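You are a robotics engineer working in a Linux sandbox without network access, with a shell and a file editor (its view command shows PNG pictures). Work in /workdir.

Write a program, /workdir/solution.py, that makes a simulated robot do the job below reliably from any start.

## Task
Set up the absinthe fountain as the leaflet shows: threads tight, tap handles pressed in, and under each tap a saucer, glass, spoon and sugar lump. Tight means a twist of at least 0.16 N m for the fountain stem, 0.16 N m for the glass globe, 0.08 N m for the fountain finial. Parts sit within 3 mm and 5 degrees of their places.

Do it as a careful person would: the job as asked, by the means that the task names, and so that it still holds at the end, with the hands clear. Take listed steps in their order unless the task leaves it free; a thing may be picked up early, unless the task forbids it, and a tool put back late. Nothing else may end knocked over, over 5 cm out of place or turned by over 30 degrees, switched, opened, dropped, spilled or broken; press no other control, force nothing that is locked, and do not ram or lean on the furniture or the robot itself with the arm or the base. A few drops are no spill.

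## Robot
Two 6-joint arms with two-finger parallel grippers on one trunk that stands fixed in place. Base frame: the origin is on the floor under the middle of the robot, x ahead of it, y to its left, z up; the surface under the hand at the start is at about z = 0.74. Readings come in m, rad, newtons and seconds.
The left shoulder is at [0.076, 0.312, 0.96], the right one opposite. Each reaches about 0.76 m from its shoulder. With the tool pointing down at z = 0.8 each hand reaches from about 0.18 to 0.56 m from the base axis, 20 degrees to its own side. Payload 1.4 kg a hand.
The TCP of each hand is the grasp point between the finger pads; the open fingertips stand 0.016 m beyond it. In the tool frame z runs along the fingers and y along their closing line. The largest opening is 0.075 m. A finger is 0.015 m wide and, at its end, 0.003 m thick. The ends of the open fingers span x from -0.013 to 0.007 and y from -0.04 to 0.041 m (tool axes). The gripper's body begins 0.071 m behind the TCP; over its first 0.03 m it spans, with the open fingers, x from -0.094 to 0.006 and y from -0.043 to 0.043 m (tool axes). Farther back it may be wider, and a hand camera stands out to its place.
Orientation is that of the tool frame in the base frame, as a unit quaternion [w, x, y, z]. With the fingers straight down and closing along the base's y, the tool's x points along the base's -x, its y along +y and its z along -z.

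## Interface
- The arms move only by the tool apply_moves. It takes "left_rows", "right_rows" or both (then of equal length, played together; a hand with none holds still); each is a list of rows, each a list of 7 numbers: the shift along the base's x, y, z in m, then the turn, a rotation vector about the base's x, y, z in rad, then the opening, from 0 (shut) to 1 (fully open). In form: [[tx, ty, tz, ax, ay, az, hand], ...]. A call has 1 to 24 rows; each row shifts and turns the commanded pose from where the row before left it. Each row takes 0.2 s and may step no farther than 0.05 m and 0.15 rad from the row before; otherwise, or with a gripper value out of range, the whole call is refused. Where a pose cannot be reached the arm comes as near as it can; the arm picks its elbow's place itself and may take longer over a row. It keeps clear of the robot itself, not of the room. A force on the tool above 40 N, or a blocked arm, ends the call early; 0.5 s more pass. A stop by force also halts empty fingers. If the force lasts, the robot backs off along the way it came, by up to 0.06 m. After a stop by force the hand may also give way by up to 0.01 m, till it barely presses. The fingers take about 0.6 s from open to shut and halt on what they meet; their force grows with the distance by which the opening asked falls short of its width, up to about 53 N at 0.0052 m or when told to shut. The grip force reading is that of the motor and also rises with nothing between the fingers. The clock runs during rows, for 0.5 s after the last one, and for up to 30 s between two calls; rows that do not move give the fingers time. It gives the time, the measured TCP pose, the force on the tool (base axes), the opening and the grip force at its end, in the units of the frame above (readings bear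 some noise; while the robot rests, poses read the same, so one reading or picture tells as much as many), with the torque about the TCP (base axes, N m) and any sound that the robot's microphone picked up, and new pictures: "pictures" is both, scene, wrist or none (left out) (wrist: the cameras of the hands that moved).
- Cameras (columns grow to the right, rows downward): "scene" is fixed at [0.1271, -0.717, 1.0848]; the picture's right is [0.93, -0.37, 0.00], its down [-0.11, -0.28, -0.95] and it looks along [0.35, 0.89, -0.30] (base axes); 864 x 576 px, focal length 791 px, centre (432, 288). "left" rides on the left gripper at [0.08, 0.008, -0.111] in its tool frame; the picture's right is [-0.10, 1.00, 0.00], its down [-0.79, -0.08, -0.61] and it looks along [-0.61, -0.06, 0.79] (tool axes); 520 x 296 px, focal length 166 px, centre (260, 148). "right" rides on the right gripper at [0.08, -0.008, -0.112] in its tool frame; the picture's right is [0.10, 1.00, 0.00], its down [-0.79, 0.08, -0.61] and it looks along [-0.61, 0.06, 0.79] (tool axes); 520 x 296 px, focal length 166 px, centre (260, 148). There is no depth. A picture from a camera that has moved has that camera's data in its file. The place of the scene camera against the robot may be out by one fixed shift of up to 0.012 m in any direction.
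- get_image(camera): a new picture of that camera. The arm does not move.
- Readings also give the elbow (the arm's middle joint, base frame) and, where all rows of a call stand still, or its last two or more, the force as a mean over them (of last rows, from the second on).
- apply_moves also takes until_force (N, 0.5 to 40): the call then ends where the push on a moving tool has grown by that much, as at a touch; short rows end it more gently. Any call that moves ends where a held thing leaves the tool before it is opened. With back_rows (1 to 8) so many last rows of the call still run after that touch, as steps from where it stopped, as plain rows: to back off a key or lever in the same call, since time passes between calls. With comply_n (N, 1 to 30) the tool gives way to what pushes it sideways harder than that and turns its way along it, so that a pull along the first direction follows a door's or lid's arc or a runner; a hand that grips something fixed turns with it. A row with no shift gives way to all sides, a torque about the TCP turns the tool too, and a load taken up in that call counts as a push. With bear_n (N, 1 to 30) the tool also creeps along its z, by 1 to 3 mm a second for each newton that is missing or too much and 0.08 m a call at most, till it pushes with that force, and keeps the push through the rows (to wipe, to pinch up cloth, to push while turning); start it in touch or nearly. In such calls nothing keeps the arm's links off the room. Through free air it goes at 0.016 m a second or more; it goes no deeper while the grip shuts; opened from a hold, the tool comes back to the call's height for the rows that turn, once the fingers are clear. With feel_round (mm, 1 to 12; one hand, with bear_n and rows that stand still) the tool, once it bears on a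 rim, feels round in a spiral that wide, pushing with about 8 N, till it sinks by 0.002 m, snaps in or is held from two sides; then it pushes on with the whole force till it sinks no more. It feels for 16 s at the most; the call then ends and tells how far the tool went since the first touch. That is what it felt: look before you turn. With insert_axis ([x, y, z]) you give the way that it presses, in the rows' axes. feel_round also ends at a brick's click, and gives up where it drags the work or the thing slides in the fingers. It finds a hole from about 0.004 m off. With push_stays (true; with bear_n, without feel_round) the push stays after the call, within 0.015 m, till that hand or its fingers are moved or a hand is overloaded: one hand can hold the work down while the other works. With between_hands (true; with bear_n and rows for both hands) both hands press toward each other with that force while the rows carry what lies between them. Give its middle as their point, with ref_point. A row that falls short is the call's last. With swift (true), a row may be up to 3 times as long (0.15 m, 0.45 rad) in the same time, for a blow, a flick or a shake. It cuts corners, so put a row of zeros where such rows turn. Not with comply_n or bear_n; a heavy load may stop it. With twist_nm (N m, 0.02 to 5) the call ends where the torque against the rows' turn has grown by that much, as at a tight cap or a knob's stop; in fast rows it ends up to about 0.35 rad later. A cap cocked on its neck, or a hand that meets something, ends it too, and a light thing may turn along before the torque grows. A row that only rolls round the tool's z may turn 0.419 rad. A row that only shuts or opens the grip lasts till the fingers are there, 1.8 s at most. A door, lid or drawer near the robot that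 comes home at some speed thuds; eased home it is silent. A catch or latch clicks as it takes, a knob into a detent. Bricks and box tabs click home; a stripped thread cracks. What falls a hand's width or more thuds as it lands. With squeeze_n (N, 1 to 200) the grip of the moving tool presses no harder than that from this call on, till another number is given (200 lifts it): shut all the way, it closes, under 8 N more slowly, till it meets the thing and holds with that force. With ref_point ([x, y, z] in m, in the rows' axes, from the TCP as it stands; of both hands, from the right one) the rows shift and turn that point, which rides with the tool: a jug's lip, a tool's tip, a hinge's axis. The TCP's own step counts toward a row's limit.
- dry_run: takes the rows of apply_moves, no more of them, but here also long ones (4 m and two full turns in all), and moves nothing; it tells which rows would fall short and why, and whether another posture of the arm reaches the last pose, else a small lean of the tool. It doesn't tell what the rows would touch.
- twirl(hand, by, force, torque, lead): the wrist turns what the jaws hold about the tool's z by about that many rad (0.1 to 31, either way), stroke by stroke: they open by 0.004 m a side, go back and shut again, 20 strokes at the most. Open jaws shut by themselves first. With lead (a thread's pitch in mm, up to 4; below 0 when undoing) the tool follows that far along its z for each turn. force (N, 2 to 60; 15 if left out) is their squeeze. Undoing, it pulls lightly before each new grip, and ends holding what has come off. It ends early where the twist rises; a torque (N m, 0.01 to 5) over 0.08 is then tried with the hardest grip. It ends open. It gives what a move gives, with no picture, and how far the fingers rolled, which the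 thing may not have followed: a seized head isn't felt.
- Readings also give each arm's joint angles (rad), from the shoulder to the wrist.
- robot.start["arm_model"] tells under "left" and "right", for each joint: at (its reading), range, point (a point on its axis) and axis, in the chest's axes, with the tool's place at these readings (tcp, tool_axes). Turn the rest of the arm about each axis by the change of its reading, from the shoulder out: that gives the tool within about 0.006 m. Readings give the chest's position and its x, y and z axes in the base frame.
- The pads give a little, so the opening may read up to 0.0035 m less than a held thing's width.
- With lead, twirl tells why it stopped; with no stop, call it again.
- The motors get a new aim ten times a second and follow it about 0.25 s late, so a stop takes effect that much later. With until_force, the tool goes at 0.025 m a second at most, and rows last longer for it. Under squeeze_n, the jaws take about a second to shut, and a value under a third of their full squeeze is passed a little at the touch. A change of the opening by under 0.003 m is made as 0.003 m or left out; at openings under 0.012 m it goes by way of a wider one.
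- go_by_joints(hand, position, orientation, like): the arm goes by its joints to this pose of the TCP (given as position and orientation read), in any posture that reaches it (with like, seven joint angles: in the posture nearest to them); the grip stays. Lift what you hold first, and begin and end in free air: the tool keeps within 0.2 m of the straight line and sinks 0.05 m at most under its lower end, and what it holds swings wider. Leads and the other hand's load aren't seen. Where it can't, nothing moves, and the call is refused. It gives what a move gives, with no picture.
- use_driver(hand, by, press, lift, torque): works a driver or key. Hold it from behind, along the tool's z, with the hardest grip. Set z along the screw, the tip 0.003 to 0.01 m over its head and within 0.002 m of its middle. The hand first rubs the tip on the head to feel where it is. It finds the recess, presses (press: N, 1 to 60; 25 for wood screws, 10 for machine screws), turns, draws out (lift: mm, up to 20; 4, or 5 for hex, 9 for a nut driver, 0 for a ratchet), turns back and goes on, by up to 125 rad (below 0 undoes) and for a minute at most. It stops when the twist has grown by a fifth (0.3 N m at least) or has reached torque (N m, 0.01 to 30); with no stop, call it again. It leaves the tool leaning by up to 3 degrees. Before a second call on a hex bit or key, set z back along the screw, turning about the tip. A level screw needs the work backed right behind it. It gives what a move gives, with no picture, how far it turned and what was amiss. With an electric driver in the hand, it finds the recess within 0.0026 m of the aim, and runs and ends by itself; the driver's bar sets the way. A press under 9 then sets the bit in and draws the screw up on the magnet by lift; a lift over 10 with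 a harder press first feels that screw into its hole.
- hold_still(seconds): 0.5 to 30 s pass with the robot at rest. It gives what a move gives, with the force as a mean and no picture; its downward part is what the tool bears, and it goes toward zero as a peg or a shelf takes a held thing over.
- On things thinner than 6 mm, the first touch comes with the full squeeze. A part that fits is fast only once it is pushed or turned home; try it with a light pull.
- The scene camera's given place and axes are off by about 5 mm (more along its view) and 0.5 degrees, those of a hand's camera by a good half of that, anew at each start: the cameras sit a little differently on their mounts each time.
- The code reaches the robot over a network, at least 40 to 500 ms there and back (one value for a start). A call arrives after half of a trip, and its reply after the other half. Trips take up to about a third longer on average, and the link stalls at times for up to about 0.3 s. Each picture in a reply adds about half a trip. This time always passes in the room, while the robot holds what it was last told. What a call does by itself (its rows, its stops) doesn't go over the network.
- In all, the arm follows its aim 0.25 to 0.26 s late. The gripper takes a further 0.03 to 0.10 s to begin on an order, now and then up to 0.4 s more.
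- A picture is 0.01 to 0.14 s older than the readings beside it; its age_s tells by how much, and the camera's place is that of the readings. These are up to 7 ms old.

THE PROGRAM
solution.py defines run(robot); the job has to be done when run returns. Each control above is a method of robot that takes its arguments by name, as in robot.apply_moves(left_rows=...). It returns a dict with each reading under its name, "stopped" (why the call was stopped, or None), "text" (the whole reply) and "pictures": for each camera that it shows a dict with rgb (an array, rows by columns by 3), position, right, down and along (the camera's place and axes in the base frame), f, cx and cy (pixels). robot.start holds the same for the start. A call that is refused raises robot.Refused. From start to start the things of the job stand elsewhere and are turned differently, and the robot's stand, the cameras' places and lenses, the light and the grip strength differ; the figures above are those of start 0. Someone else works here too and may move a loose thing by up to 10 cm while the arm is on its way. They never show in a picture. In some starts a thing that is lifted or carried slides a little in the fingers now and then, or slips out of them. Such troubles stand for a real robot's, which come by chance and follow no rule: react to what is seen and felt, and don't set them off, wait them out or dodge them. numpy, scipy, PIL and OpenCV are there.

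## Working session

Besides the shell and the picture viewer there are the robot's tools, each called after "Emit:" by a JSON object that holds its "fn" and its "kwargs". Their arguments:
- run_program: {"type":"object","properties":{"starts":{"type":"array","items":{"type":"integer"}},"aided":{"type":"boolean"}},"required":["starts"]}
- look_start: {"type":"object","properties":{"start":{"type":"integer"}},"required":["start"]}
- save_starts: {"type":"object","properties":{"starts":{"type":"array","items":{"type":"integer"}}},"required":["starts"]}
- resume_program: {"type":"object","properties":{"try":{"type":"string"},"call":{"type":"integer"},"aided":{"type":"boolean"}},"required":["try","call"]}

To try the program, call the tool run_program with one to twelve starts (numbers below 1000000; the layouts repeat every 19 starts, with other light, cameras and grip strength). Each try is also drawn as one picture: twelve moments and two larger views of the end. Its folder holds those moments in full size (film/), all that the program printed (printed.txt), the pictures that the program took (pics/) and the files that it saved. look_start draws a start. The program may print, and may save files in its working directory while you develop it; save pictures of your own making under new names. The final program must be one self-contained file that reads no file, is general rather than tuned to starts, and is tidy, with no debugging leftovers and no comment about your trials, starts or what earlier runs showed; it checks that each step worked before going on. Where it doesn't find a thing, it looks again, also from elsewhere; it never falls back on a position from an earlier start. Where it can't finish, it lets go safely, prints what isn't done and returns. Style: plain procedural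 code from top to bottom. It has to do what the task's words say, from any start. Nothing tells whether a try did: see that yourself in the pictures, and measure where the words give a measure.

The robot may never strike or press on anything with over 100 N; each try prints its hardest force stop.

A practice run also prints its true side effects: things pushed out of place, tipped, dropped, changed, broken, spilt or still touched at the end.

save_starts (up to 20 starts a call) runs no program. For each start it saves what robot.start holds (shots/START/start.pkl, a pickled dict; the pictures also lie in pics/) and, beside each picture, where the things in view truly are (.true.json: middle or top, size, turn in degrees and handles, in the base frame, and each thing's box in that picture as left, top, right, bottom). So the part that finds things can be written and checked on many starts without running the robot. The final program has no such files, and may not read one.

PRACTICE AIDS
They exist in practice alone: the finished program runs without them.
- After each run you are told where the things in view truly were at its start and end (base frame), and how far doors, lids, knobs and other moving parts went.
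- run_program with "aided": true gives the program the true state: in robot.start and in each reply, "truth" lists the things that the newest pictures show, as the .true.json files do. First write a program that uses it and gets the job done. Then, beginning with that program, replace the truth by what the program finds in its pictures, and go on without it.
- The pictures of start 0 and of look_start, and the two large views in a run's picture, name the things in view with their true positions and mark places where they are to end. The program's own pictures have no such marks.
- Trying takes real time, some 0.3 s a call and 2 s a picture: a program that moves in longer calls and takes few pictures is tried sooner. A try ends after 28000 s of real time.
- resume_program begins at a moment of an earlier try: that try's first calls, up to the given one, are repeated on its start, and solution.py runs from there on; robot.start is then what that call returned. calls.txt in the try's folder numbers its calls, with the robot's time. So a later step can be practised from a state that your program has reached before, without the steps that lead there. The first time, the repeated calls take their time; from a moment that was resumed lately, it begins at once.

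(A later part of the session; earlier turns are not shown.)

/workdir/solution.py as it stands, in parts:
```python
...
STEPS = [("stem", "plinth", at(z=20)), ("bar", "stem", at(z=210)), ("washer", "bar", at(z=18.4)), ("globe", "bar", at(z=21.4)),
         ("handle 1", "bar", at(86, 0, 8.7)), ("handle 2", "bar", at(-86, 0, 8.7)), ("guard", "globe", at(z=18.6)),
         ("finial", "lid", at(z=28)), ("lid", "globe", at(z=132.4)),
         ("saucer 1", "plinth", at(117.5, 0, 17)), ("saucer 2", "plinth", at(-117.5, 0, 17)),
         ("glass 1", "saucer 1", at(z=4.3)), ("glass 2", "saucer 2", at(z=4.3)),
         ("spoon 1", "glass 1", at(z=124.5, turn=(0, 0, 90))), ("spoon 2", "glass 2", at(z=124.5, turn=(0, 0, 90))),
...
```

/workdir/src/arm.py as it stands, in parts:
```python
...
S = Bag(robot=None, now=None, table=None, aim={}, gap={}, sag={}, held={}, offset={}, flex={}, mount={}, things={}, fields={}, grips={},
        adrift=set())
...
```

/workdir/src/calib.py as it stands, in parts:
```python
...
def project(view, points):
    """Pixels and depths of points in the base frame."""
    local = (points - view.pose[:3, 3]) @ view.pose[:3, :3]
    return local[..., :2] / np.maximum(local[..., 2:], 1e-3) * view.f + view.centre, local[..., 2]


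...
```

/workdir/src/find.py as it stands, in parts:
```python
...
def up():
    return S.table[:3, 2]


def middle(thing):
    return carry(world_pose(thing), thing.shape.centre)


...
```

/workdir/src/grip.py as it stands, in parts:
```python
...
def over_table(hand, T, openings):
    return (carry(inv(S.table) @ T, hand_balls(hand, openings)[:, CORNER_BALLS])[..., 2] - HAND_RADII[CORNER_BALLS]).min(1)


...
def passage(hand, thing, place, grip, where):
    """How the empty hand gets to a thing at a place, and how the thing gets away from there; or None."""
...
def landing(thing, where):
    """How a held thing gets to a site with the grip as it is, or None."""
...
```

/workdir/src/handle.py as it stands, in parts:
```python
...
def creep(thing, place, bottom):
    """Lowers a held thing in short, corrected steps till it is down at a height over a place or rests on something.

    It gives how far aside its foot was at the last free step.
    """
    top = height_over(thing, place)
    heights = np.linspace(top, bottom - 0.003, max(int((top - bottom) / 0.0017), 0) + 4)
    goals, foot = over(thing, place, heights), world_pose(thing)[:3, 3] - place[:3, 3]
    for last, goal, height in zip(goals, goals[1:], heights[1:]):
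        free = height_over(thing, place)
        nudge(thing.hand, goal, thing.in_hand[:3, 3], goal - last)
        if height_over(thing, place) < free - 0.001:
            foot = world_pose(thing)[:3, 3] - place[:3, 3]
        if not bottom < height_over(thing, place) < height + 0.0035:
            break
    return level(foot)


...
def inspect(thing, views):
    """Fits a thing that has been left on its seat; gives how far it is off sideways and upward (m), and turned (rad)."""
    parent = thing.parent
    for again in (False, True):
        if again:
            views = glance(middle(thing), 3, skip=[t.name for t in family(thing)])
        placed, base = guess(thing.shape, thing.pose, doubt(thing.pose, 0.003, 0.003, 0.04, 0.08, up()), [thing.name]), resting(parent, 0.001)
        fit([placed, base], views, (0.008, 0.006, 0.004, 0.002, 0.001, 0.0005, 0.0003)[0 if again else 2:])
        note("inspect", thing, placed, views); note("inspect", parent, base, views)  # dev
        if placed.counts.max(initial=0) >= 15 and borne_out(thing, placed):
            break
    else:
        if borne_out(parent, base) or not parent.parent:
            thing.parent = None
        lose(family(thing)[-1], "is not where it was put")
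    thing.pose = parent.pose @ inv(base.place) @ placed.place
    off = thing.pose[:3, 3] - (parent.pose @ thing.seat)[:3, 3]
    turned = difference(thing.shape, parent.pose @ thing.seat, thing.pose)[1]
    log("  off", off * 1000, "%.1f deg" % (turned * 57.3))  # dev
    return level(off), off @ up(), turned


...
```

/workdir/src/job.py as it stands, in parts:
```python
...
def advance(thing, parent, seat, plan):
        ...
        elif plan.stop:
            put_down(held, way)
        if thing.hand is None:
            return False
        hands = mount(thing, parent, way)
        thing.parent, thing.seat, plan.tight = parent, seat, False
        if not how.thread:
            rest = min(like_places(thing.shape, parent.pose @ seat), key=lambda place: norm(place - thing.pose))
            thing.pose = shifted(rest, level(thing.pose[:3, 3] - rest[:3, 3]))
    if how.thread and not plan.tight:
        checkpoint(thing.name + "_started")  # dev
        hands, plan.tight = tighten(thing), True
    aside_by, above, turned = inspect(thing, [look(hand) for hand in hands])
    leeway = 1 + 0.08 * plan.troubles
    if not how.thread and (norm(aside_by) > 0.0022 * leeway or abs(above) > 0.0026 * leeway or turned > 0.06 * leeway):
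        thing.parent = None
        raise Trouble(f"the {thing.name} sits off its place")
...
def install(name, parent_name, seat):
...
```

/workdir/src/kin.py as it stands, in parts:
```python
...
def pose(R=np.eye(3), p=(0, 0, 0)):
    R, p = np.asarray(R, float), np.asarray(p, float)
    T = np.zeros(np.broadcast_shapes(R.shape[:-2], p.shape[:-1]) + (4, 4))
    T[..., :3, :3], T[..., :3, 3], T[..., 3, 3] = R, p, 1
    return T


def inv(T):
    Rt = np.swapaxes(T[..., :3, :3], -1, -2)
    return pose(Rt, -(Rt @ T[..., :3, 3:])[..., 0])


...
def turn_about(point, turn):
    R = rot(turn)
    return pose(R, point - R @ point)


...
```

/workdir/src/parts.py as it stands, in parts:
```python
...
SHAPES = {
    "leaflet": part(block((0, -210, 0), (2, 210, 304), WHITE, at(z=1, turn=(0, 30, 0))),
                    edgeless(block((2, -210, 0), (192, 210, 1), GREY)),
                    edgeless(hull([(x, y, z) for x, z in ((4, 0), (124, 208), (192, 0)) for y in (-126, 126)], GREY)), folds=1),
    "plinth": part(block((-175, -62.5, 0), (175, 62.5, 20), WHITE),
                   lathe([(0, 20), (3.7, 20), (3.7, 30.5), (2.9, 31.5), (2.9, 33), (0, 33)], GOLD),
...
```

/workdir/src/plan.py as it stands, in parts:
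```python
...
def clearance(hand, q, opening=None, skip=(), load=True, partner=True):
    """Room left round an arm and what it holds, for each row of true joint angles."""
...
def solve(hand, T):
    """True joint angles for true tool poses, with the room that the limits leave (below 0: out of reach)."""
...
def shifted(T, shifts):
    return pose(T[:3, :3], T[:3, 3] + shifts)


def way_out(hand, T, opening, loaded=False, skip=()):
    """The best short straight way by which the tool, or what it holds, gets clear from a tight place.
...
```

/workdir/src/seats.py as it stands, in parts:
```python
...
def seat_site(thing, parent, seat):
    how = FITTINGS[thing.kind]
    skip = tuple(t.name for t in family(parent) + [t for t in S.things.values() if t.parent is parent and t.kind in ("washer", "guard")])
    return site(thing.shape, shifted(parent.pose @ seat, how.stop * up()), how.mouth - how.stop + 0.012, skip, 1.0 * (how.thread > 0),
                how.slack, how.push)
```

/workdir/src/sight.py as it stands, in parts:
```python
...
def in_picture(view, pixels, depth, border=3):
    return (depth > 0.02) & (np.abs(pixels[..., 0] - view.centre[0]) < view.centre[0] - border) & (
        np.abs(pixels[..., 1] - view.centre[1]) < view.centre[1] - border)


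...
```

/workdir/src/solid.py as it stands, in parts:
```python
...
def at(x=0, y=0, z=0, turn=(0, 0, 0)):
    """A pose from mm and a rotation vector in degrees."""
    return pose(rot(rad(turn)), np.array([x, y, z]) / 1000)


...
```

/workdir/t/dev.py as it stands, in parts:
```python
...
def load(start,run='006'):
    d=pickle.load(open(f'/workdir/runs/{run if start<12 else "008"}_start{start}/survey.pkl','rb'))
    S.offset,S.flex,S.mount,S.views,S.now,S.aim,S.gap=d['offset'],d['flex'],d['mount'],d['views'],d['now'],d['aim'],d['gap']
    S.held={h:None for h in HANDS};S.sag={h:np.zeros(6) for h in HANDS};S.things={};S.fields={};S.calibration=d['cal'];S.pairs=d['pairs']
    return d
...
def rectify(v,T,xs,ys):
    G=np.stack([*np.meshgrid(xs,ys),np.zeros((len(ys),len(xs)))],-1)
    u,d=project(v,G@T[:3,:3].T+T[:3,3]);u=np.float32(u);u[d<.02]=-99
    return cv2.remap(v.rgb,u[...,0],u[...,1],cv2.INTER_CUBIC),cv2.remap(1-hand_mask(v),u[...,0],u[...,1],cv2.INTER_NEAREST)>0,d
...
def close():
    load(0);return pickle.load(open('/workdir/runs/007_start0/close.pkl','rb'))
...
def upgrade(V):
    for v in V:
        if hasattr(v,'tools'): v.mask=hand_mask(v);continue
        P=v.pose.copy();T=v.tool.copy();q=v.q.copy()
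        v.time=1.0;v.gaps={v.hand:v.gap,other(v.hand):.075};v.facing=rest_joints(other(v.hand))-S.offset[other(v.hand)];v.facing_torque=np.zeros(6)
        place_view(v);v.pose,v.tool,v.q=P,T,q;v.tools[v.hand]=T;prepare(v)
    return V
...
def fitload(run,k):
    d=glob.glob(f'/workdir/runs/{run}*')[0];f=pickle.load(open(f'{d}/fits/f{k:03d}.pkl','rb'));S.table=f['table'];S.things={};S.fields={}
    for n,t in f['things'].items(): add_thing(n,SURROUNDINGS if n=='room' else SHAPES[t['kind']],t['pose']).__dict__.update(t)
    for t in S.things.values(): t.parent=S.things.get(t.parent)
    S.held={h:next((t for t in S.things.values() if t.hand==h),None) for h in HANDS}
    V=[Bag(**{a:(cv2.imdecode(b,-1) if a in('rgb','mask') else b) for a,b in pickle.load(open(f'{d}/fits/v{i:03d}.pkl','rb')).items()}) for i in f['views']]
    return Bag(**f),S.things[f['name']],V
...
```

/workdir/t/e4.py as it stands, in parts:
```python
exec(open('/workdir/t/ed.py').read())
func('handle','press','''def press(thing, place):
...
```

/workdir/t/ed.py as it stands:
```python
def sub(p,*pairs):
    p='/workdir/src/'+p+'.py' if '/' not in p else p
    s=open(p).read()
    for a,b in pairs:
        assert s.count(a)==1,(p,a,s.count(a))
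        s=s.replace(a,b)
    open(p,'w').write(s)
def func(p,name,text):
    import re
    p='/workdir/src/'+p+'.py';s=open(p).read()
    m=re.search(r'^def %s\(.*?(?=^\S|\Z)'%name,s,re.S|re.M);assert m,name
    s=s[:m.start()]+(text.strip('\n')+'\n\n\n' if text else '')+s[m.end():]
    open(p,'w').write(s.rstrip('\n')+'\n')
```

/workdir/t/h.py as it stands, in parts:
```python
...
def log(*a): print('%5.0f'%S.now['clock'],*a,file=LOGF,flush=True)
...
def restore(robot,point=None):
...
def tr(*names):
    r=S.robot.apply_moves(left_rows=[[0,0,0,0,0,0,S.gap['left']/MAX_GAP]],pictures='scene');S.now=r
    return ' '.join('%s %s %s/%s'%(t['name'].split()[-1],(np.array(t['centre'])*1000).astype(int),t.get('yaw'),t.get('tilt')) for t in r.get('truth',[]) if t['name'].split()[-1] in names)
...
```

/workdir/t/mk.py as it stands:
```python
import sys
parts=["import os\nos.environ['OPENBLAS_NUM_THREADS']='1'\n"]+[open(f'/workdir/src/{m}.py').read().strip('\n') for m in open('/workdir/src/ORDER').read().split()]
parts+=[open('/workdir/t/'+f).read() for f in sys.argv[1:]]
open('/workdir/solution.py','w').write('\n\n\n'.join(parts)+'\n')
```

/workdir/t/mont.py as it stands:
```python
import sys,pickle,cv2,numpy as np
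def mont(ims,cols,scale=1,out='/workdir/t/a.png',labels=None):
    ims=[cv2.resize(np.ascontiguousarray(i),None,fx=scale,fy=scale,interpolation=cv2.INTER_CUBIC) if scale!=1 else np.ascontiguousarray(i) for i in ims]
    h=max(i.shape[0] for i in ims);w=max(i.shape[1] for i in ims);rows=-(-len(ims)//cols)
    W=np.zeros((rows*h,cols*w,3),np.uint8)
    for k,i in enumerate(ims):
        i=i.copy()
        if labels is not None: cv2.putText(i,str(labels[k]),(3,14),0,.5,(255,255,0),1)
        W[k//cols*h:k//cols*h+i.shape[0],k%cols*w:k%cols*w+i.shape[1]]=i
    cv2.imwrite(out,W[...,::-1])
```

```bash
cd /workdir; cat src/find.py
```

```text
PAINTED = {GOLD: GOLD, WOOD: WOOD, RED: RED, BLUE: BLUE, BLACK: BLACK, WHITE: WHITE, STEEL: WHITE}


def on_table(x, y, yaw, rest):
    return S.table @ pose(axis_turn(2, yaw), np.stack(np.broadcast_arrays(x, y, 0), -1)) @ rest


def up():
    return S.table[:3, 2]


def middle(thing):
    return carry(world_pose(thing), thing.shape.centre)


def grid_over(low, high, step):
    return [np.arange(a, b + step / 2, step) for a, b in zip(low, high)]


def level_warp(view, image, xs, ys, height):
    """What a picture shows at the cells of a level grid over the table, and how far ahead these lie."""
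    M = (inv(view.pose) @ S.table)[:3] @ np.array([[xs[1] - xs[0], 0, xs[0]], [0, ys[1] - ys[0], ys[0]], [0, 0, height], [0, 0, 1]])
    H = np.array([[view.f, 0, view.centre[0]], [0, view.f, view.centre[1]], [0, 0, 1]]) @ M
    depth = np.float32(M[2, 0] * np.arange(len(xs)) + M[2, 2]) + np.float32(M[2, 1] * np.arange(len(ys)))[:, None]
    return cv2.warpPerspective(image, H, (len(xs), len(ys)), flags=cv2.INTER_LINEAR | cv2.WARP_INVERSE_MAP), depth


def cover(mask, view, piece, place):
    pixels, depth = project(view, carry(place @ piece.place, piece.skin[::len(piece.skin) // 500 + 1, :3]))
    if (depth > 0.02).sum() > 3:
        outline = cv2.convexHull(np.int32(pixels[depth > 0.02].round()))
        cv2.polylines(cv2.fillConvexPoly(mask, outline, 1), [outline], True, 1, 3)
    return mask


def open_view(view, paint=None, skip=()):
    """The pixels that show neither an arm nor a known thing of that paint."""
    mask = view.mask.copy()
    pixels, depth = project(view, view.arm[:, :3])
    for (u, v), d, r in zip(pixels[depth > 0.05], depth[depth > 0.05], view.arm[depth > 0.05, 3]):
        cv2.circle(mask, (int(u), int(v)), int(r / d * view.f), 1, -1)
    for thing in S.things.values():
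        for piece in thing.shape.pieces:
            if thing.name not in skip and not thing.lost and paint is not None and PAINTED.get(piece.material) == paint:
                cover(mask, view, piece, place_in(view, thing))
    return np.float32(mask == 0)


def paint_layers(views, paint, xs, ys, heights, skip):
    """For each height, how well the pictures agree that the cells of a grid have that paint."""
    sums = np.zeros((len(heights), len(ys), len(xs), 2), np.float32)
    leaflet = S.things.get("leaflet")
    board = inv(leaflet.pose @ leaflet.shape.pieces[0].place) @ S.table if leaflet else np.eye(4)
    behind = [board[0, 0] * xs + board[0, 1] * ys[:, None] + board[0, 2] * height + board[0, 3] > 0 for height in heights]
    for view in views:
        free = open_view(view, paint, skip)
        screen = cover(np.zeros_like(free), view, leaflet.shape.pieces[0], leaflet.pose) if leaflet else 0 * free
        image = np.dstack([np.float32(likeness(view, np.float32(view.rgb), paint)) * free, free, screen])
        for total, height, far in zip(sums, heights, behind):
            seen, depth = level_warp(view, image, xs, ys, height)
            total += seen[..., :2] * ((depth > 0.04) * (1 - far * seen[..., 2]) / (depth * depth + 0.02))[..., None]
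    return sums[..., 0] / (sums[..., 1] + 4)


def yaws_of(form, rest, step):
    upright = rest[2, 2] > 0.999
    if upright and form.folds == 0:
        return np.zeros(1)
    span = 2 * np.pi / (form.folds if upright else 1)
    return np.linspace(0, span, int(np.clip(span * form.size / step, 6, 72)), endpoint=False)


def best_cells(scores, yaws, xs, ys, rest, apart, count):
    """The places at the highest peaks of scores that are given for each yaw and cell."""
    top = scores.max(0)
    rows, columns = np.nonzero(top == ndimage.maximum_filter(top, 2 * int(apart / (xs[1] - xs[0])) + 1))
    found = []
    for k in np.argsort(-top[rows, columns])[:count]:
        i, j = rows[k], columns[k]
        found.append((float(top[i, j]), on_table(xs[j], ys[i], yaws[scores[:, i, j].argmax()], rest)))
    return found


def paint_scan(form, rest, views, low, high, skip=()):
    """Likely places of a shape on the table, going by its colours."""
    cell = np.clip(form.size / 22, 0.003, 0.007)
    xs, ys = grid_over(low - form.size / 2, high + form.size / 2, cell)
    side = np.arange(-int(form.size / cell) - 4, int(form.size / cell) + 5) * cell
    flat = np.stack(np.meshgrid(side, side), -1).reshape(-1, 2)
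    yaws = yaws_of(form, rest, 2.2 * cell)
    scores = np.zeros((len(yaws), len(ys), len(xs)), np.float32)
    heights = carry(rest, form.skin)[:, 2]
    shown = form.normals @ rest[2, :3] > -0.3
    paints = {PAINTED[m] for m in set(form.paints) if m in PAINTED and (form.paints == m).mean() > 0.03}
    for paint in paints:
        pieces = [p for p in form.pieces if PAINTED.get(p.material) == paint]
        own = shown & np.isin(form.paints, [p.material for p in pieces])
        levels = np.unique(np.round(np.percentile(heights[own], (15, 40, 65, 90)) / 0.003)) * 0.003
        away = np.array([pieces_distance(pieces, carry(inv(rest), np.c_[flat, np.full(len(flat), z)])) for z in levels])
        inside, around = away < 0.53 * cell, (away > 1.3 * cell) & (away < 3.7 * cell)
        masks = np.float32(inside / inside.sum() - 0.8 * around / around.sum()).reshape(len(levels), len(side), -1)
        for layer, mask in zip(paint_layers(views, paint, xs, ys, levels, skip), masks):
            for score, yaw in zip(scores, yaws):
                turn = cv2.getRotationMatrix2D((len(side) // 2,) * 2, -np.degrees(yaw), 1)
                score += cv2.filter2D(layer, -1, cv2.warpAffine(mask, turn, mask.shape)) / len(paints)
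    scores[:, :, (xs < low[0]) | (xs > high[0])] = -1
    scores[:, (ys < low[1]) | (ys > high[1])] = -1
    return best_cells(scores, yaws, xs, ys, rest, min(form.size / 2, 0.02), 5)


def edge_field(view):
    """For eight directions, how much more of an edge each pixel is near than its surroundings are; last, if it is in view."""
    if id(view) not in S.fields:
        image = cv2.GaussianBlur(np.float32(view.rgb), (0, 0), 0.6)
        gx, gy = cv2.Sobel(image, -1, 1, 0) / 8, cv2.Sobel(image, -1, 0, 1) / 8
        xx, yy, xy, light = (cv2.transform(x, THIRDS[None]) for x in (gx * gx, gy * gy, gx * gy, image))
        free, fields = open_view(view), []
        strength = free * (xx + yy) / (xx + yy + (0.5 * view.grain + 0.03 * (light + 20)) ** 2)
        for angle in np.float32(np.arange(8) * np.pi / 4):
            along = np.square(np.square(0.5 + ((xx - yy) * np.cos(angle) + 2 * xy * np.sin(angle)) / (2 * (xx + yy) + 1e-6)))
            near = cv2.GaussianBlur(cv2.dilate(strength * along, np.ones((3, 3))), (0, 0), 1.05)
            fields.append(near - 0.8 * cv2.blur(near, (19, 19)))
        S.fields[id(view)] = view, np.int8(100 * free * np.array(fields + [free]))
    return S.fields[id(view)][1]


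def edge_scores(view, form, place, shifts, most=40):
    """How well a picture shows a shape's edges when it is shifted from a place, and how much of them it could show."""
    edges = edges_in(view, form, place, most=most)
    if len(edges.points) <= 8:
        return np.zeros((2,) + shifts.shape[:-1])
    pixels = project(view, edges.points + shifts[..., None, :])[0]
    u, v = np.moveaxis(np.clip(np.rint(pixels), 0, 2 * view.centre).astype(int), -1, 0)
    turn = np.rint(np.arctan2(edges.across[:, 1], edges.across[:, 0]) * 8 / np.pi).astype(int) % 8
    return np.array([edge_field(view)[turn, v, u].sum(-1), edge_field(view)[8, v, u].sum(-1)])


def edge_scan(form, rest, views, low, high, skip=()):
    """Likely places of a shape on the table, going by its edges."""
    step = np.clip(form.size / 10, 0.002, 0.004)
    xs, ys = grid_over(low, high, step)
    yaws = yaws_of(form, rest, 2.5 * step)
    scores, weights = np.zeros((2, len(yaws), len(ys), len(xs)), np.float32)
    tiles = [(rows, columns) for rows in np.array_split(np.arange(len(ys)), int(np.ptp(ys) / 0.075) + 1)
             for columns in np.array_split(np.arange(len(xs)), int(np.ptp(xs) / 0.075) + 1)]
    centres = [carry(on_table(xs[c].mean(), ys[r].mean(), 0, rest), form.centre) for r, c in tiles]
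    chosen = [best_views(views, centre, 7) for centre in centres]
    for view in views:
        own = [tile for tile, some in zip(tiles, chosen) if any(v is view for v in some)]
        for (rows, columns), k in product(own, range(len(yaws))):
            x, y = xs[columns], ys[rows]
            shifts = np.stack(np.meshgrid(x - x.mean(), y - y.mean()), -1) @ S.table[:3, :2].T
            score, weight = edge_scores(view, form, on_table(x.mean(), y.mean(), yaws[k], rest), shifts)
            scores[k][np.ix_(rows, columns)] += score
            weights[k][np.ix_(rows, columns)] += weight
    return best_cells(scores / (weights + 4000), yaws, xs, ys, rest, min(form.size / 2, 0.02), 5)


def best_views(views, point, count):
    """Near pictures that show a point from different sides."""
    shown = [v for v in views if in_picture(v, *project(v, point), 12) and not behind_hand(v, point)[0]]
    ways = np.array([v.pose[:3, 3] - point for v in shown]).reshape(-1, 3)
    cost, chosen = np.log(norm(ways, axis=1)), []
    if "leaflet" in S.things and shown:
        cost += 2 * blocked(opaque(SHAPES["leaflet"], S.things["leaflet"].pose, -0.005), point + ways, point)
    for _ in range(min(count, len(shown))):
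        k = cost.argmin()
        chosen.append(shown[k])
        cost += 0.4 * np.exp((unit(ways) @ unit(ways[k]) - 1) / 0.05)
        cost[k] = np.inf
    return chosen


def paint_agreement(form, place, views, skip=(), hand=None):
    """The share of a shape's visible skin that has the right colour in the pictures."""
    shares, weights = [0.5], [1e-3]
    for view in views:
        seen = place if hand is None else view.tools[hand] @ place
        points, eye = carry(seen, form.skin), view.pose[:3, 3]
        facing = (unit(eye - points) * (form.normals @ seen[:3, :3].T)).sum(1)
        kept = np.nonzero((facing > 0.4) & in_picture(view, *project(view, points)) & np.isin(form.paints, (GOLD, WOOD, RED, WHITE)))[0]
        kept = kept[::len(kept) // 120 + 1]
        screens = opaque(form, seen) + screens_before(view, carry(seen, form.centre), form.size, skip)
        kept = kept[~blocked(screens, points[kept], eye) & ~behind_arm(view, points[kept])]
        for material in set(form.paints[kept]):
            own = kept[form.paints[kept] == material]
            shares.append(likeness(view, lookup(view.rgb, project(view, points[own])[0][None])[0].astype(np.float32), material).mean())
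            weights.append(len(own))
    return np.average(shares, weights=weights)


def intrusion(form, place, skip):
    """How deep a shape at a place would lie in the known things."""
    points = carry(place, form.skin[::3])
    if any(t.shape is form and t.name not in skip and not t.lost and norm(middle(t) - carry(place, form.centre)) < 0.7 * form.size for t in S.things.values()):
        return form.size
    return max(-room_for(points, 0.0, skip), 0)


def confirm(form, start, views, skip=(), shift=0.008):
    """Fits a shape that rests on the table to the pictures, and scores how well it explains them."""
    views = best_views(views, carry(start, form.centre), 8)
    ranges = [r for r in (0.008, 0.006, 0.004, 0.003, 0.002) if r <= shift] + [0.001, 0.0005]
    result = fit([guess(form, start, doubt(start, shift, 0.0015, 0.01 if start[:3, 2] @ up() > 0.99 else 0.03, 0.3, up()), skip)], views, ranges)
    result.paint = paint_agreement(form, result.place, views, skip)
    result.score = result.support * (1 if GLASS in form.paints else 0.5 + result.paint) * ramp(intrusion(form, result.place, skip), 0.012, 0.005)
    return result


def find_table(views):
    """Finds the table's outline in a picture from above that is put together from the views."""
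    xs, ys = grid_over((0.05, -0.7), (0.98, 1.15), 0.004)
    layers = []
    for view in views:
        seen, depth = level_warp(view, np.dstack([np.log(view.rgb * view.balance + 10), open_view(view)]), xs, ys, 0)
        layers.append(np.where((seen[..., 3:] > 0.99) & (np.abs(depth[..., None] - 0.3) < 0.25), seen[..., :3], 9).astype(np.float16))
    layers = np.sort(layers, 0)
    top = np.float32(np.take_along_axis(layers, (layers < 9).sum(0, keepdims=True) // 2, 0)[0])
    change = top - np.median(top[(np.abs(ys + 0.1) < 0.2)][:, np.abs(xs - 0.5) < 0.2], (0, 1))
    like = np.float32(np.exp(-change.var(2) / 0.04 ** 2 - change.mean(2) ** 2 / 0.5 ** 2))
    beyond = (np.abs(np.stack(np.meshgrid(*grid_over(-TABLE_HALF - 0.12, TABLE_HALF + 0.12, 0.004)), -1)) - TABLE_HALF).max(-1)
    mask = np.float32(-np.sign(beyond) * (np.abs(beyond) < 0.018))
    yaws = rad(np.arange(-10, 10.1, 0.5))
    turns = [cv2.getRotationMatrix2D((mask.shape[1] / 2, mask.shape[0] / 2), -np.degrees(yaw), 1) for yaw in yaws]
    scores = np.array([cv2.filter2D(like, -1, cv2.warpAffine(mask, turn, mask.shape[::-1]), borderType=cv2.BORDER_CONSTANT) for turn in turns])
    start = best_cells(scores, yaws, xs, ys, np.eye(4), 0.05, 1)[0][1]
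    S.table = fit([guess(TABLE, start, doubt(start, 0.01, 0.01, 0.02, 0.02))], views, (0.01, 0.008, 0.006, 0.004, 0.003, 0.002, 0.001, 0.001)).place


def search(kind, views, low, high, skip=(), thorough=False):
    """The best fit of a kind of thing within a part of the table, or None."""
    form = SHAPES[kind]
    scan = edge_scan if thorough or kind in ("glass", "guard", "sugar", "globe") else paint_scan
    sought = BALL if kind == "globe" else form
    proposals = sorted((p for rest in sought.rests for p in scan(sought, rest, views, low, high, skip)), key=lambda p: -p[0])
    starts = [start for value, start in proposals if value > 0.5 * proposals[0][0] and intrusion(sought, start, skip) < 0.02][:4]
    results = sorted((confirm(sought, start, views, skip) for start in starts), key=lambda r: -r.score)
    if results and any(rest[2, 2] < 0.9 for rest in form.rests):
        spots = [carry(inv(S.table) @ r.place, sought.centre)[:2] for r in results[:1 + (sought is BALL)]]
        results = [] if sought is BALL else results
        for spot, rest in product(spots, form.rests):
            near = edge_scan(form, rest, views, spot - form.size / 4, spot + form.size / 4, skip)
            results += [confirm(form, start, views, skip, 0.004) for value, start in near[:2] if value > 0.7 * near[0][0]]
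    return max(results, key=lambda r: r.score, default=None)


def level_table(views):
    """Sets the table's plane by the heights at which the things on it are seen."""
    rows = []
    for thing in [t for t in S.things.values() if t.kind in ("plinth", "saucer", "lid", "dish", "holder", "rack", "washer stand", "bar stand", "guard")]:
        result = fit([guess(thing.shape, thing.pose, doubt(thing.pose, 0.004, 0.005, 0.01, 0.03, up()), [thing.name])],
                     best_views(views, middle(thing), 12), (0.003, 0.002, 0.001, 0.0005))
        thing.pose = result.place
        x, y, z = carry(inv(S.table), result.place[:3, 3])
        rows.append(np.array([1, x, y, z]) / np.sqrt(result.spread[5, 5] + 0.0005 ** 2))
    rows = np.r_[rows, np.diag([100, 200, 200, 0])]
    lift, along_x, along_y = np.linalg.lstsq(rows[:, :3], rows[:, 3])[0]
    S.table = S.table @ pose(rot([along_y, -along_x, 0]), (0, 0, lift))
```

```bash
cd /workdir; python3 - <<'E'
exec(open('/workdir/t/ed.py').read())
sub('job',('level(thing.pose','horizontal(thing.pose'))
sub('handle',('level(foot)','horizontal(foot)'),('level(off)','horizontal(off)'))
sub('find',('def middle(thing):','def horizontal(vector):\n    return vector - (vector @ up()) * up()\n\n\ndef middle(thing):'))
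E
cat > t/x21.py <<'E'
def main(robot):
    restore(robot,'/workdir/runs/031_start3/cp_handle2.pkl')
    for n,p,seat in STEPS[6:]:
        install(n,p,seat);log(tr('bar','globe',n.split()[0].replace('sugar','lump')))
E
python3 t/mk.py h.py x21.py
```

```text
(no output)
```

Emit:
{"fn": "resume_program", "kwargs": {"try": "031_start3", "call": 650, "aided": true}}

```text
start 3: the program ran to its end; ended at 2384 s after 506 calls; force stops 0; side effects: af finial is still touched; picture: runs/032_start3/film.png
truly, at the start (base frame, m): marble plinth middle [0.444, 0.275, 0.756], turned -93.0 degrees; tap bar middle [0.307, 0.257, 0.777], turned -102.0 degrees; rubber washer middle [0.306, 0.457, 0.757], turned -79.0 degrees; ice guard middle [0.455, -0.071, 0.796], turned 166.0 degrees; fountain lid middle [0.538, -0.276, 0.758], turned -125.0 degrees; bistro saucer middle [0.341, 0.729, 0.75], turned 118.0 degrees; absinthe glass middle [0.629, 0.566, 0.802], turned 93.0 degrees; absinthe spoon middle [0.494, 0.593, 0.753], turned 169.0 degrees; sugar lump middle [0.374, -0.245, 0.752], turned -130.0 degrees; bistro saucer middle [0.49, 0.728, 0.75], turned -174.0 degrees; absinthe glass middle [0.608, 0.681, 0.802], turned 0.0 degrees; absinthe spoon middle [0.479, 0.514, 0.753], turned 169.0 degrees; sugar lump middle [0.359, -0.276, 0.752], turned -100.0 degrees; fountain stem middle [0.685, 0.487, 0.86], turned -84.0 degrees; glass globe middle [0.624, -0.062, 0.81], turned -96.0 degrees; fountain finial middle [0.304, 0.069, 0.751], turned 120.0 degrees
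truly, at the end (base frame, m): marble plinth middle [0.444, 0.276, 0.756], turned -93.0 degrees; tap bar middle [0.444, 0.276, 0.975], turned -92.0 degrees; ice guard middle [0.444, 0.278, 1.069], turned -155.0 degrees; fountain lid middle [0.532, -0.289, 0.78], turned -31.0 degrees; bistro saucer middle [0.341, 0.729, 0.75], turned 118.0 degrees; absinthe glass middle [0.629, 0.566, 0.802], turned 93.0 degrees; absinthe spoon middle [0.494, 0.593, 0.753], turned 169.0 degrees; bistro saucer middle [0.49, 0.728, 0.75], turned -174.0 degrees; absinthe glass middle [0.608, 0.681, 0.802], turned 0.0 degrees; absinthe spoon middle [0.479, 0.514, 0.753], turned 169.0 degrees; sugar lump middle [0.359, -0.276, 0.752], turned -100.0 degrees; fountain stem middle [0.444, 0.276, 0.88], turned -78.0 degrees; glass globe middle [0.444, 0.276, 1.061], turned -70.0 degrees; fountain finial middle [0.531, -0.29, 0.811], turned 100.0 degrees; tap handle middle [0.441, 0.19, 0.996], turned 89.0 degrees; sugar dish middle [0.366, -0.26, 0.744], turned -115.0 degrees
 ~~~~^^^^^^^
  File "solution.py", line 2426, in main
    install(n,p,seat);log(tr('bar','globe',n.split()[0].replace('sugar','lump')))
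    ~~~~~~~^^^^^^^^^^
  File "solution.py", line 2336, in install
    if advance(thing, parent, seat, plan):
       ~~~~~~~^^^^^^^^^^^^^^^^^^^^^^^^^^^
  File "solution.py", line 2302, in advance
    relocate(each)
    ~~~~~~~~^^^^^^
  File "solution.py", line 2419, in relocate
    _relocate(thing)
    ~~~~~~~~~^^^^^^^
  File "solution.py", line 1893, in relocate
    raise Impasse(f"the {thing.name} cannot be found")
<run_path>.Impasse: the lid cannot be found
```

```bash
cd /workdir; grep -v "\] place " runs/032_start3/log.txt | cut -c1-200 | head -90
```

```text
 1326 ===== guard left c2.7 at [  0.    0.  109.7] w13/21 p31/31 to [ 446.1  276.  1021. ] final
 1357   shut, expected 13.2 F[-0.2 -0.1  0.2] M[0.02, 0.01, -0.01] gap 12.7 grip 29
 1360   [3] hold guard d[-0.5 -0.7 -0.3] r[0.2 0.2 -0.3] sup [35] [128]
 1380   [4] hold guard d[0.2 0.1 -0.3] r[-0.2 0.6 0.3] sup [33 46] [127 153]
 1380   [5] align guard d[-0.1 0.1 0.1] r[-0.1 0.2 0.2] sup [34 45] [126 154]
 1380   [7] align globe d[-0.4 0.7 0.2] r[0. 0. -0.] sup [ 0 22] [  0 202]
 1388   [9] align guard d[-0.1 0.2 -0.4] r[-0.1 0.5 0.2] sup [34 43] [129 154]
 1388   [11] align globe d[-1.2 0.8 0.3] r[-0. -0. -0.] sup [28 25] [ 28 186]
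 1399   dab [0. 0. 0.] [-0.3 -0.1  0. ] h 105.5 mouth 108.5 F[1.3 0.3 1. ] M[-0.01, 0.0, 0.03] gap 12.7 grip 29
 1401   at 90.5 [-1.  -0.5 91. ] F[0.3 0.5 0.4] M[-0.02, 0.02, 0.02] gap 12.7 grip 29
 1403   at 65.5 [-0.1  0.9 66.6] F[ 0.9 -0.4  1.1] M[0.03, 0.01, -0.01] gap 12.7 grip 29
 1405   at 40.5 [ 0.3  0.3 42.9] F[ 3.  -0.4  2.7] M[0.03, 0.05, -0.01] gap 12.7 grip 29
 1407   at 15.5 [-0.7  0.4 16.2] F[ 0.9 -0.1 -0.8] M[0.0, 0.03, -0.03] gap 12.7 grip 29
 1409   at 0.0 [0.2 1.  1.7] F[ 0.4 -0.3  0.2] M[0.03, 0.03, -0.04] gap 12.7 grip 28
 1415   [13] inspect guard d[-1.3 0.5 -0.8] r[1.1 0.2 -0. ] sup [31 39] [ 83 189]
 1415   [15] inspect globe d[0.1 0.1 0.2] r[-0. -0. 0.] sup [19 22] [138 206]
 1415   off [-1.4  0.4 -1. ] 1.1 deg
 1415 checkpoint guard call 703 cpu 7
 1417 bar [444 276 975] -92.0/0 guard [ 444  278 1069] -155.0/0 globe [ 444  276 1061] -70.0/0
 1417 ===== finial right c3.8 at [ 0.   0.  16.8] w22/36 p58/30 to [ 535.3 -276.6  766.5] final
 1452   shut, expected 21.6 F[0.3 0.1 0.2] M[-0.04, 0.01, 0.0] gap 20.6 grip 28
 1455   [20] hold finial d[-0.1 -0.4 -0.3] r[-0.1 -0.2 0.2] sup [47] [86]
 1455 ===== aside finial [ 427.6 -207.4  748. ]
 1455    #729 apply_moves stopped in row 6 (right hand): the held thing left the tool; the commanded pose is now the measured one
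 1462 TROUBLE the finial slipped out of the fingers
 1496   [21] found 0.46 finial d[-1.8 1.3 0.5] r[-0.6 0.1 10.3] sup [33 38 34] [ 98 101  98]
 1496 ===== finial right c1.1 at [ 0.   0.  18.2] w22/44 p86/86 to [ 435.3 -167.8  748. ] stop
 1532   shut, expected 21.6 F[ 0.  -0.2  0.3] M[-0.01, 0.01, 0.01] gap 20.6 grip 28
 1535   [25] hold finial d[0.4 -0.5 -0.4] r[-0. -0. 0.] sup [48] [78]
 1547   [26] hold finial d[0. -0.  0.2] r[0. -0.1 -0. ] sup [53] [77]
 1555 ===== finial right c1.5 at [ 0.   0.  16.1] w22/44 p59/32 to [ 535.3 -276.6  766.5] final
 1582   shut, expected 21.6 F[ 0.4  0.4 -0.2] M[0.02, -0.05, 0.01] gap 20.9 grip 27
 1585   [31] hold finial d[-0.3 -0.7 -0.1] r[0.2 -0. -0.3] sup [48] [83]
 1607   [32] hold finial d[-1. -0.  1.1] r[0. -0.4 -0. ] sup [37 37] [82 33]
 1607   [33] align finial d[-0.1 -0. -0.1] r[-0. -0.2 0. ] sup [38 41] [85 31]
 1607   [35] align lid d[0.5 0.5 -0.1] r[0.1 0.3 0.2] sup [51 26] [149  97]
 1618   [37] align finial d[0.5 0.1 -0.3] r[-0.  0.3 0. ] sup [36 26] [82 32]
 1618   [39] align lid d[-0.4 1.2 0.5] r[0. 0.1 0.1] sup [49 24] [144  99]
 1629   dab [0. 0. 0.] [ 0.6 -0.7 -0. ] h 1.9 mouth 5.6 F[0.  0.1 0.9] M[0.0, 0.04, 0.0] gap 20.9 grip 27
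 1648   turned [ 0.8 -0.1  2. ] F[ 0.3 -0.9  4.5] M[-0.16, -0.08, 0.0] gap 20.9 grip 26
 1650   pulled [ 8.1 -0.4  9.3] F[ 0.2 -0.2 -1.3] M[0.02, -0.02, 0.02] gap 20.9 grip 26
 1652 TROUBLE the finial did not catch its thread
 1669   [41] hold finial d[1.2 0. -1.9] r[-0.  0.4 0.1] sup [35 32] [85 17]
 1669   [42] align finial d[0.3 0. -0.4] r[-0.  0.2 0.1] sup [34 39] [89 15]
 1669   [44] align lid d[2.8 -0.7 0.6] r[0. 0.1 0.1] sup [14 13] [144 122]
 1669 TROUBLE the lid is not where it was
 1706   [46] found 0.38 lid d[-1.8 0.3 4.6] r[-0.  0.3 -0. ] sup [14 43 35 15] [117  70  75  88]
 1731   [47] hold finial d[-1.1 -0.1 1.2] r[-0. -0.8 0.1] sup [33 36] [87 60]
 1731   [48] align finial d[0.3 0.1 0.3] r[-0. -0.3 0.1] sup [36 30] [84 60]
 1731   [50] align lid d[-0.6 0.5 1.1] r[-0.1 -0.1 0. ] sup [19  8] [143  78]
 1731 TROUBLE the lid is not where it was
 1773   [52] found 0.39 lid d[1.4 3.6 5.2] r[-0.1 0.1 -0. ] sup [25 12 39] [139  56  77]
 1796   [53] hold finial d[1.6 0. -2.2] r[-0.  0.3 0. ] sup [32 32] [90 22]
 1796   [54] align finial d[0.2 -0. -0.2] r[-0.  0.1 0. ] sup [31 34] [89 20]
 1796   [56] align lid d[-0.8 2.  1.8] r[-0.2 0.3 -0. ] sup [33 13] [136 114]
 1802   settle blocked [0.7 0.2 2.5] [ 8.3  0.3 11. ] F[ 0.6  0.7 -2.2] M[0.04, -0.02, -0.02] gap 20.9 grip 26
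 1803   [58] align finial d[0. 0. -0.] r[-0.  0.1 0. ] sup [33 25] [89 20]
 1803   [60] align lid d[1.9 0.1 1.7] r[-0.1 0.  0. ] sup [14 14] [145 117]
 1803 TROUBLE the lid is not where it was
 1867   [62] found 0.27 lid d[8.2 -6.9 6.5] r[-0.1 0.2 -0. ] sup [16 14 26 14 19 18 35] [129 120  68 116  86  77  37]
 2057   [63] found 0.39 lid d[-4.2 9.4 9.8] r[-0.1 0.5 -0. ] sup [11 19 25 41 21 36 44 23] [122 113  64  84  74  73  47  88]
 2074   [64] hold finial d[-0.8 -0.2 1.3] r[-0. -0.3 0. ] sup [34 29] [85 13]
 2074   [65] align finial d[-0.4 -0.  0.6] r[-0. -0.2 0.1] sup [35 30] [89 11]
 2074   [67] align lid d[0.7 -1.  2.5] r[-0.  0.3 -0. ] sup [35 21] [135 100]
 2079   settle blocked [ 1.6 -0.2  3.3] [ 8.   1.5 10.9] F[ 1.4  0.7 -3.3] M[0.01, -0.04, 0.01] gap 20.9 grip 26
 2081   [69] align finial d[-0.4 0.  0.5] r[-0.1 -0.2 0.1] sup [34 29] [88 12]
 2081   [71] align lid d[-1.3 1.6 2.9] r[0.3 0.7 -0.6] sup [48 27] [127 103]
 2084   settle blocked [ 0.8 -0.2  1.1] [7.5 0.3 9.1] F[ 0.4 -0.2 -2. ] M[0.01, 0.02, 0.0] gap 20.9 grip 26
 2090   dab [0. 0. 0.] [ 1.1  0.2 -0. ] h 2.2 mouth 5.6 F[ 0.7 -0.3 -0.7] M[-0.02, 0.04, -0.01] gap 20.9 grip 26
 2092   at 0.0 [1.  0.6 0.1] F[-0.4 -0.2 -1.5] M[0.05, 0.03, 0.01] gap 20.9 grip 26
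 2110   turned [ -6.5   3.8 -11.2] F[-3.2 -1.1  1.9] M[0.04, -0.05, 0.01] gap 20.9 grip 25
 2113   pulled [14.7  0.6 12.8] F[ 1.4  0.5 -2.3] M[0.0, 0.01, -0.02] gap 20.6 grip 26
 2114 TROUBLE the finial did not catch its thread
 2131   [73] hold finial d[0.7 0.1 -0.6] r[-0. -0.5 0.1] sup [33 31] [83 33]
 2131   [74] align finial d[0.  0.1 -0. ] r[-0.1 -0.4 0.1] sup [33 31] [84 32]
 2131   [76] align lid d[4.5 0.8 1.5] r[-0.2 0.4 0.5] sup [32 11] [141 144]
 2140   settle blocked [1.8 0.5 1.4] [ 8.1 -0.2 10.1] F[ 0.   0.2 -1.4] M[0.01, 0.0, -0.03] gap 20.6 grip 26
 2141   [78] align finial d[0.2 -0. -0.6] r[-0. -0.4 0. ] sup [35 27] [85 34]
 2141   [80] align lid d[1.9 1.1 1.2] r[-0.1 0.2 0.3] sup [14 11] [145 140]
 2141 TROUBLE the lid is not where it was
 2199   [82] found 0.25 lid d[-0.4 5.1 6. ] r[-0.  0.2 0. ] sup [21 18 10 24 13 18] [ 81  71  43  70 110  63]
 2384   [83] found 0.27 lid d[-4.1 7.3 7.9] r[0.1 0.1 0. ] sup [26 14 15  9 12 40 17 18] [ 81  67 103  46  59  68  87  95]
 2384 Traceback (most recent call last):
  File "solution.py", line 2410, in run
    try: main(robot)
         ~~~~^^^^^^^
  File "solution.py", line 2426, in main
    install(n,p,seat);log(tr('bar','globe',n.split()[0].replace('sugar','lump')))
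    ~~~~~~~^^^^^^^^^^
  File "solution.py", line 2336, in install
```

```bash
cd /workdir; cat >> t/dev.py <<'E'
def moment(run,k,cp,count=None):
    """state at fit k of a run (calibration from checkpoint cp), with the fit applied"""
    d=glob.glob(f'/workdir/runs/{run}*')[0];c=pickle.load(open(cp if '/' in cp else f'{d}/cp_{cp}.pkl','rb'))
    for key in('things','held','last','count'): c.pop(key)
    S.__dict__.update(c);f,th,V=fitload(run,k);C=pickle.load(open(f'{d}/calls.pkl','rb'))
    last=[x for x in C if x[1]!='get_image' and x[3]['clock']<=V[-1].time+.01][-1];S.now=last[3];S.aim=last[4]
    if f.hand: th.in_hand=f.place
    else: th.pose=f.place
    return f,th,V
E
python3 - <<'E'
exec(open('t/dev.py').read())
f,th,V=moment('032_start3',20,'guard')
goal=seat_site(th,S.things['lid'],at(z=28))
print(landing(th,goal))
grip=th.grip;hand=th.hand
T=goal.places@grip.frame;q,reach=solve(hand,T);print(reach.round(2))
k=np.nonzero(reach>0)[0]
print(over_table(hand,T[k],np.full(len(k),grip.opening)),clearance(hand,q[k],grip.opening,(th.name,),load=False,partner=False))
for c in goal.checks: print(solve(hand,c@T)[1][k])
for i in k: print(i,passage(hand,th,goal.places[i],grip,goal) is not None)
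E
```

```text
None
[  0.65   0.68   0.8    0.72   0.54   0.48   0.01  -2.6   -5.86  -8.48 -10.45 -11.7  -12.21 -11.94 -10.91  -9.16  -6.73  -3.66  -0.27   0.29   0.47   0.61   0.79   0.72]
[0.012 0.012 0.012 0.012 0.013 0.013 0.014 0.014 0.013 0.013 0.012 0.012] [-0.004  0.012  0.012  0.012 -0.001 -0.016 -0.019  0.014  0.013  0.013  0.012 -0.008]
[ 0.693  0.716  0.806  0.72   0.544  0.476 -0.034  0.287  0.467  0.613  0.788  0.738]
[ 0.476  0.64   0.788  0.707  0.654  0.715  0.817 -8.888 -6.356 -3.174 -0.107  0.372]
0 False
1 False
2 False
3 False
4 False
5 False
6 False
19 False
20 False
21 False
22 False
23 False
```

```bash
cd /workdir; ls t/*.png runs/007_start0 | head -50
```

```text
t/a.png
t/b.png
t/m0.png
t/m12.png
t/m18.png
t/m6.png

runs/007_start0:
calls.txt
close.pkl
film
film.png
pics
printed.txt
solution.py
```

```bash
cd /workdir; python3 - <<'E'
exec(open('t/dev.py').read())
f,th,V=moment('032_start3',20,'guard')
goal=seat_site(th,S.things['lid'],at(z=28))
grip=th.grip;hand=th.hand;grip.frame=inv(th.in_hand)
print(grip.width,grip.opening,goal.entry,goal.skip)
place=goal.places[2];T=place@grip.frame
th.pose=place;S.held[hand]=None
print(way_out(hand,T,grip.opening), clearance(hand,solve(hand,T)[0],grip.opening,partner=False))
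S.held[hand]=th
shifts=np.outer(np.linspace(0,goal.entry,4)[1:],up())
turned = [turn_about(place[:3, 3], -share * goal.turn * up()) @ shifted(T, shifts[0]) for share in (0.3, 0.6, 1)]
q, reach = solve(hand, np.concatenate([shifted(T, shifts), turned]))
print(reach,clearance(hand, q, grip.width, load=False, partner=False),clearance(hand, q, grip.width, goal.skip, partner=False))
for n in S.things: 
    c=clearance(hand,q,grip.width,[m for m in S.things if m!=n],partner=False)
    if c.min()<.01: print(n,c)
E
```

```text
0.0206 0.0356 0.0176 ('lid',)
namespace(shifts=array([[-0.001, -0.001,  0.001],
       [-0.003, -0.002,  0.002],
       [-0.007, -0.004,  0.005],
       [-0.01 , -0.006,  0.007],
       [-0.013, -0.008,  0.009],
       [-0.018, -0.011,  0.012],
       [-0.022, -0.013,  0.015]]), cost=np.float64(0.14185522456302269)) [0.007]
[0.805 0.805 0.806 0.695 0.681 0.788] [0.012 0.017 0.022 0.012 0.    0.012] [0.018 0.024 0.03  0.017 0.    0.013]
lid [0.    0.006 0.012 0.    0.    0.   ]
sugar 1 [0.03  0.03  0.03  0.023 0.    0.03 ]
sugar 2 [0.03  0.03  0.03  0.03  0.005 0.013]
```

```bash
cd /workdir; python3 - <<'E'
exec(open('t/dev.py').read())
V=close();upgrade(V);S.table,P=pickle.load(open('t/found0.pkl','rb'))
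B=P['leaflet']@SHAPES['leaflet'].pieces[0].place
T=B@pose(np.array([[0,0,1],[-1,0,0],[0,-1,0]],float),(0,0,.152))
best=[]
for i,v in enumerate(V):
    u,d=project(v,T[:3,3]); 
    if in_picture(v,u,d,40): best.append((float(d),i))
best.sort();print(best[:6])
xs=np.linspace(-.21,.21,1100);ys=np.linspace(-.15,.15,786)
A=[]
for d,i in best[:8]:
    im,ok,dd=rectify(V[i],T,xs,ys);A.append((im,np.where(ok,dd,9)))
D=np.array([a[1] for a in A]);k=D.argmin(0);im=np.take_along_axis(np.array([a[0] for a in A]),k[None,...,None],0)[0]
cv2.imwrite('t/a.png',im[...,::-1])
E
```

```text
[(0.11056644188903642, 41), (0.1153950308378608, 42), (0.19954088047027882, 35), (0.20355420031718507, 55), (0.23866462032969177, 2), (0.23921835112001166, 34)]
```

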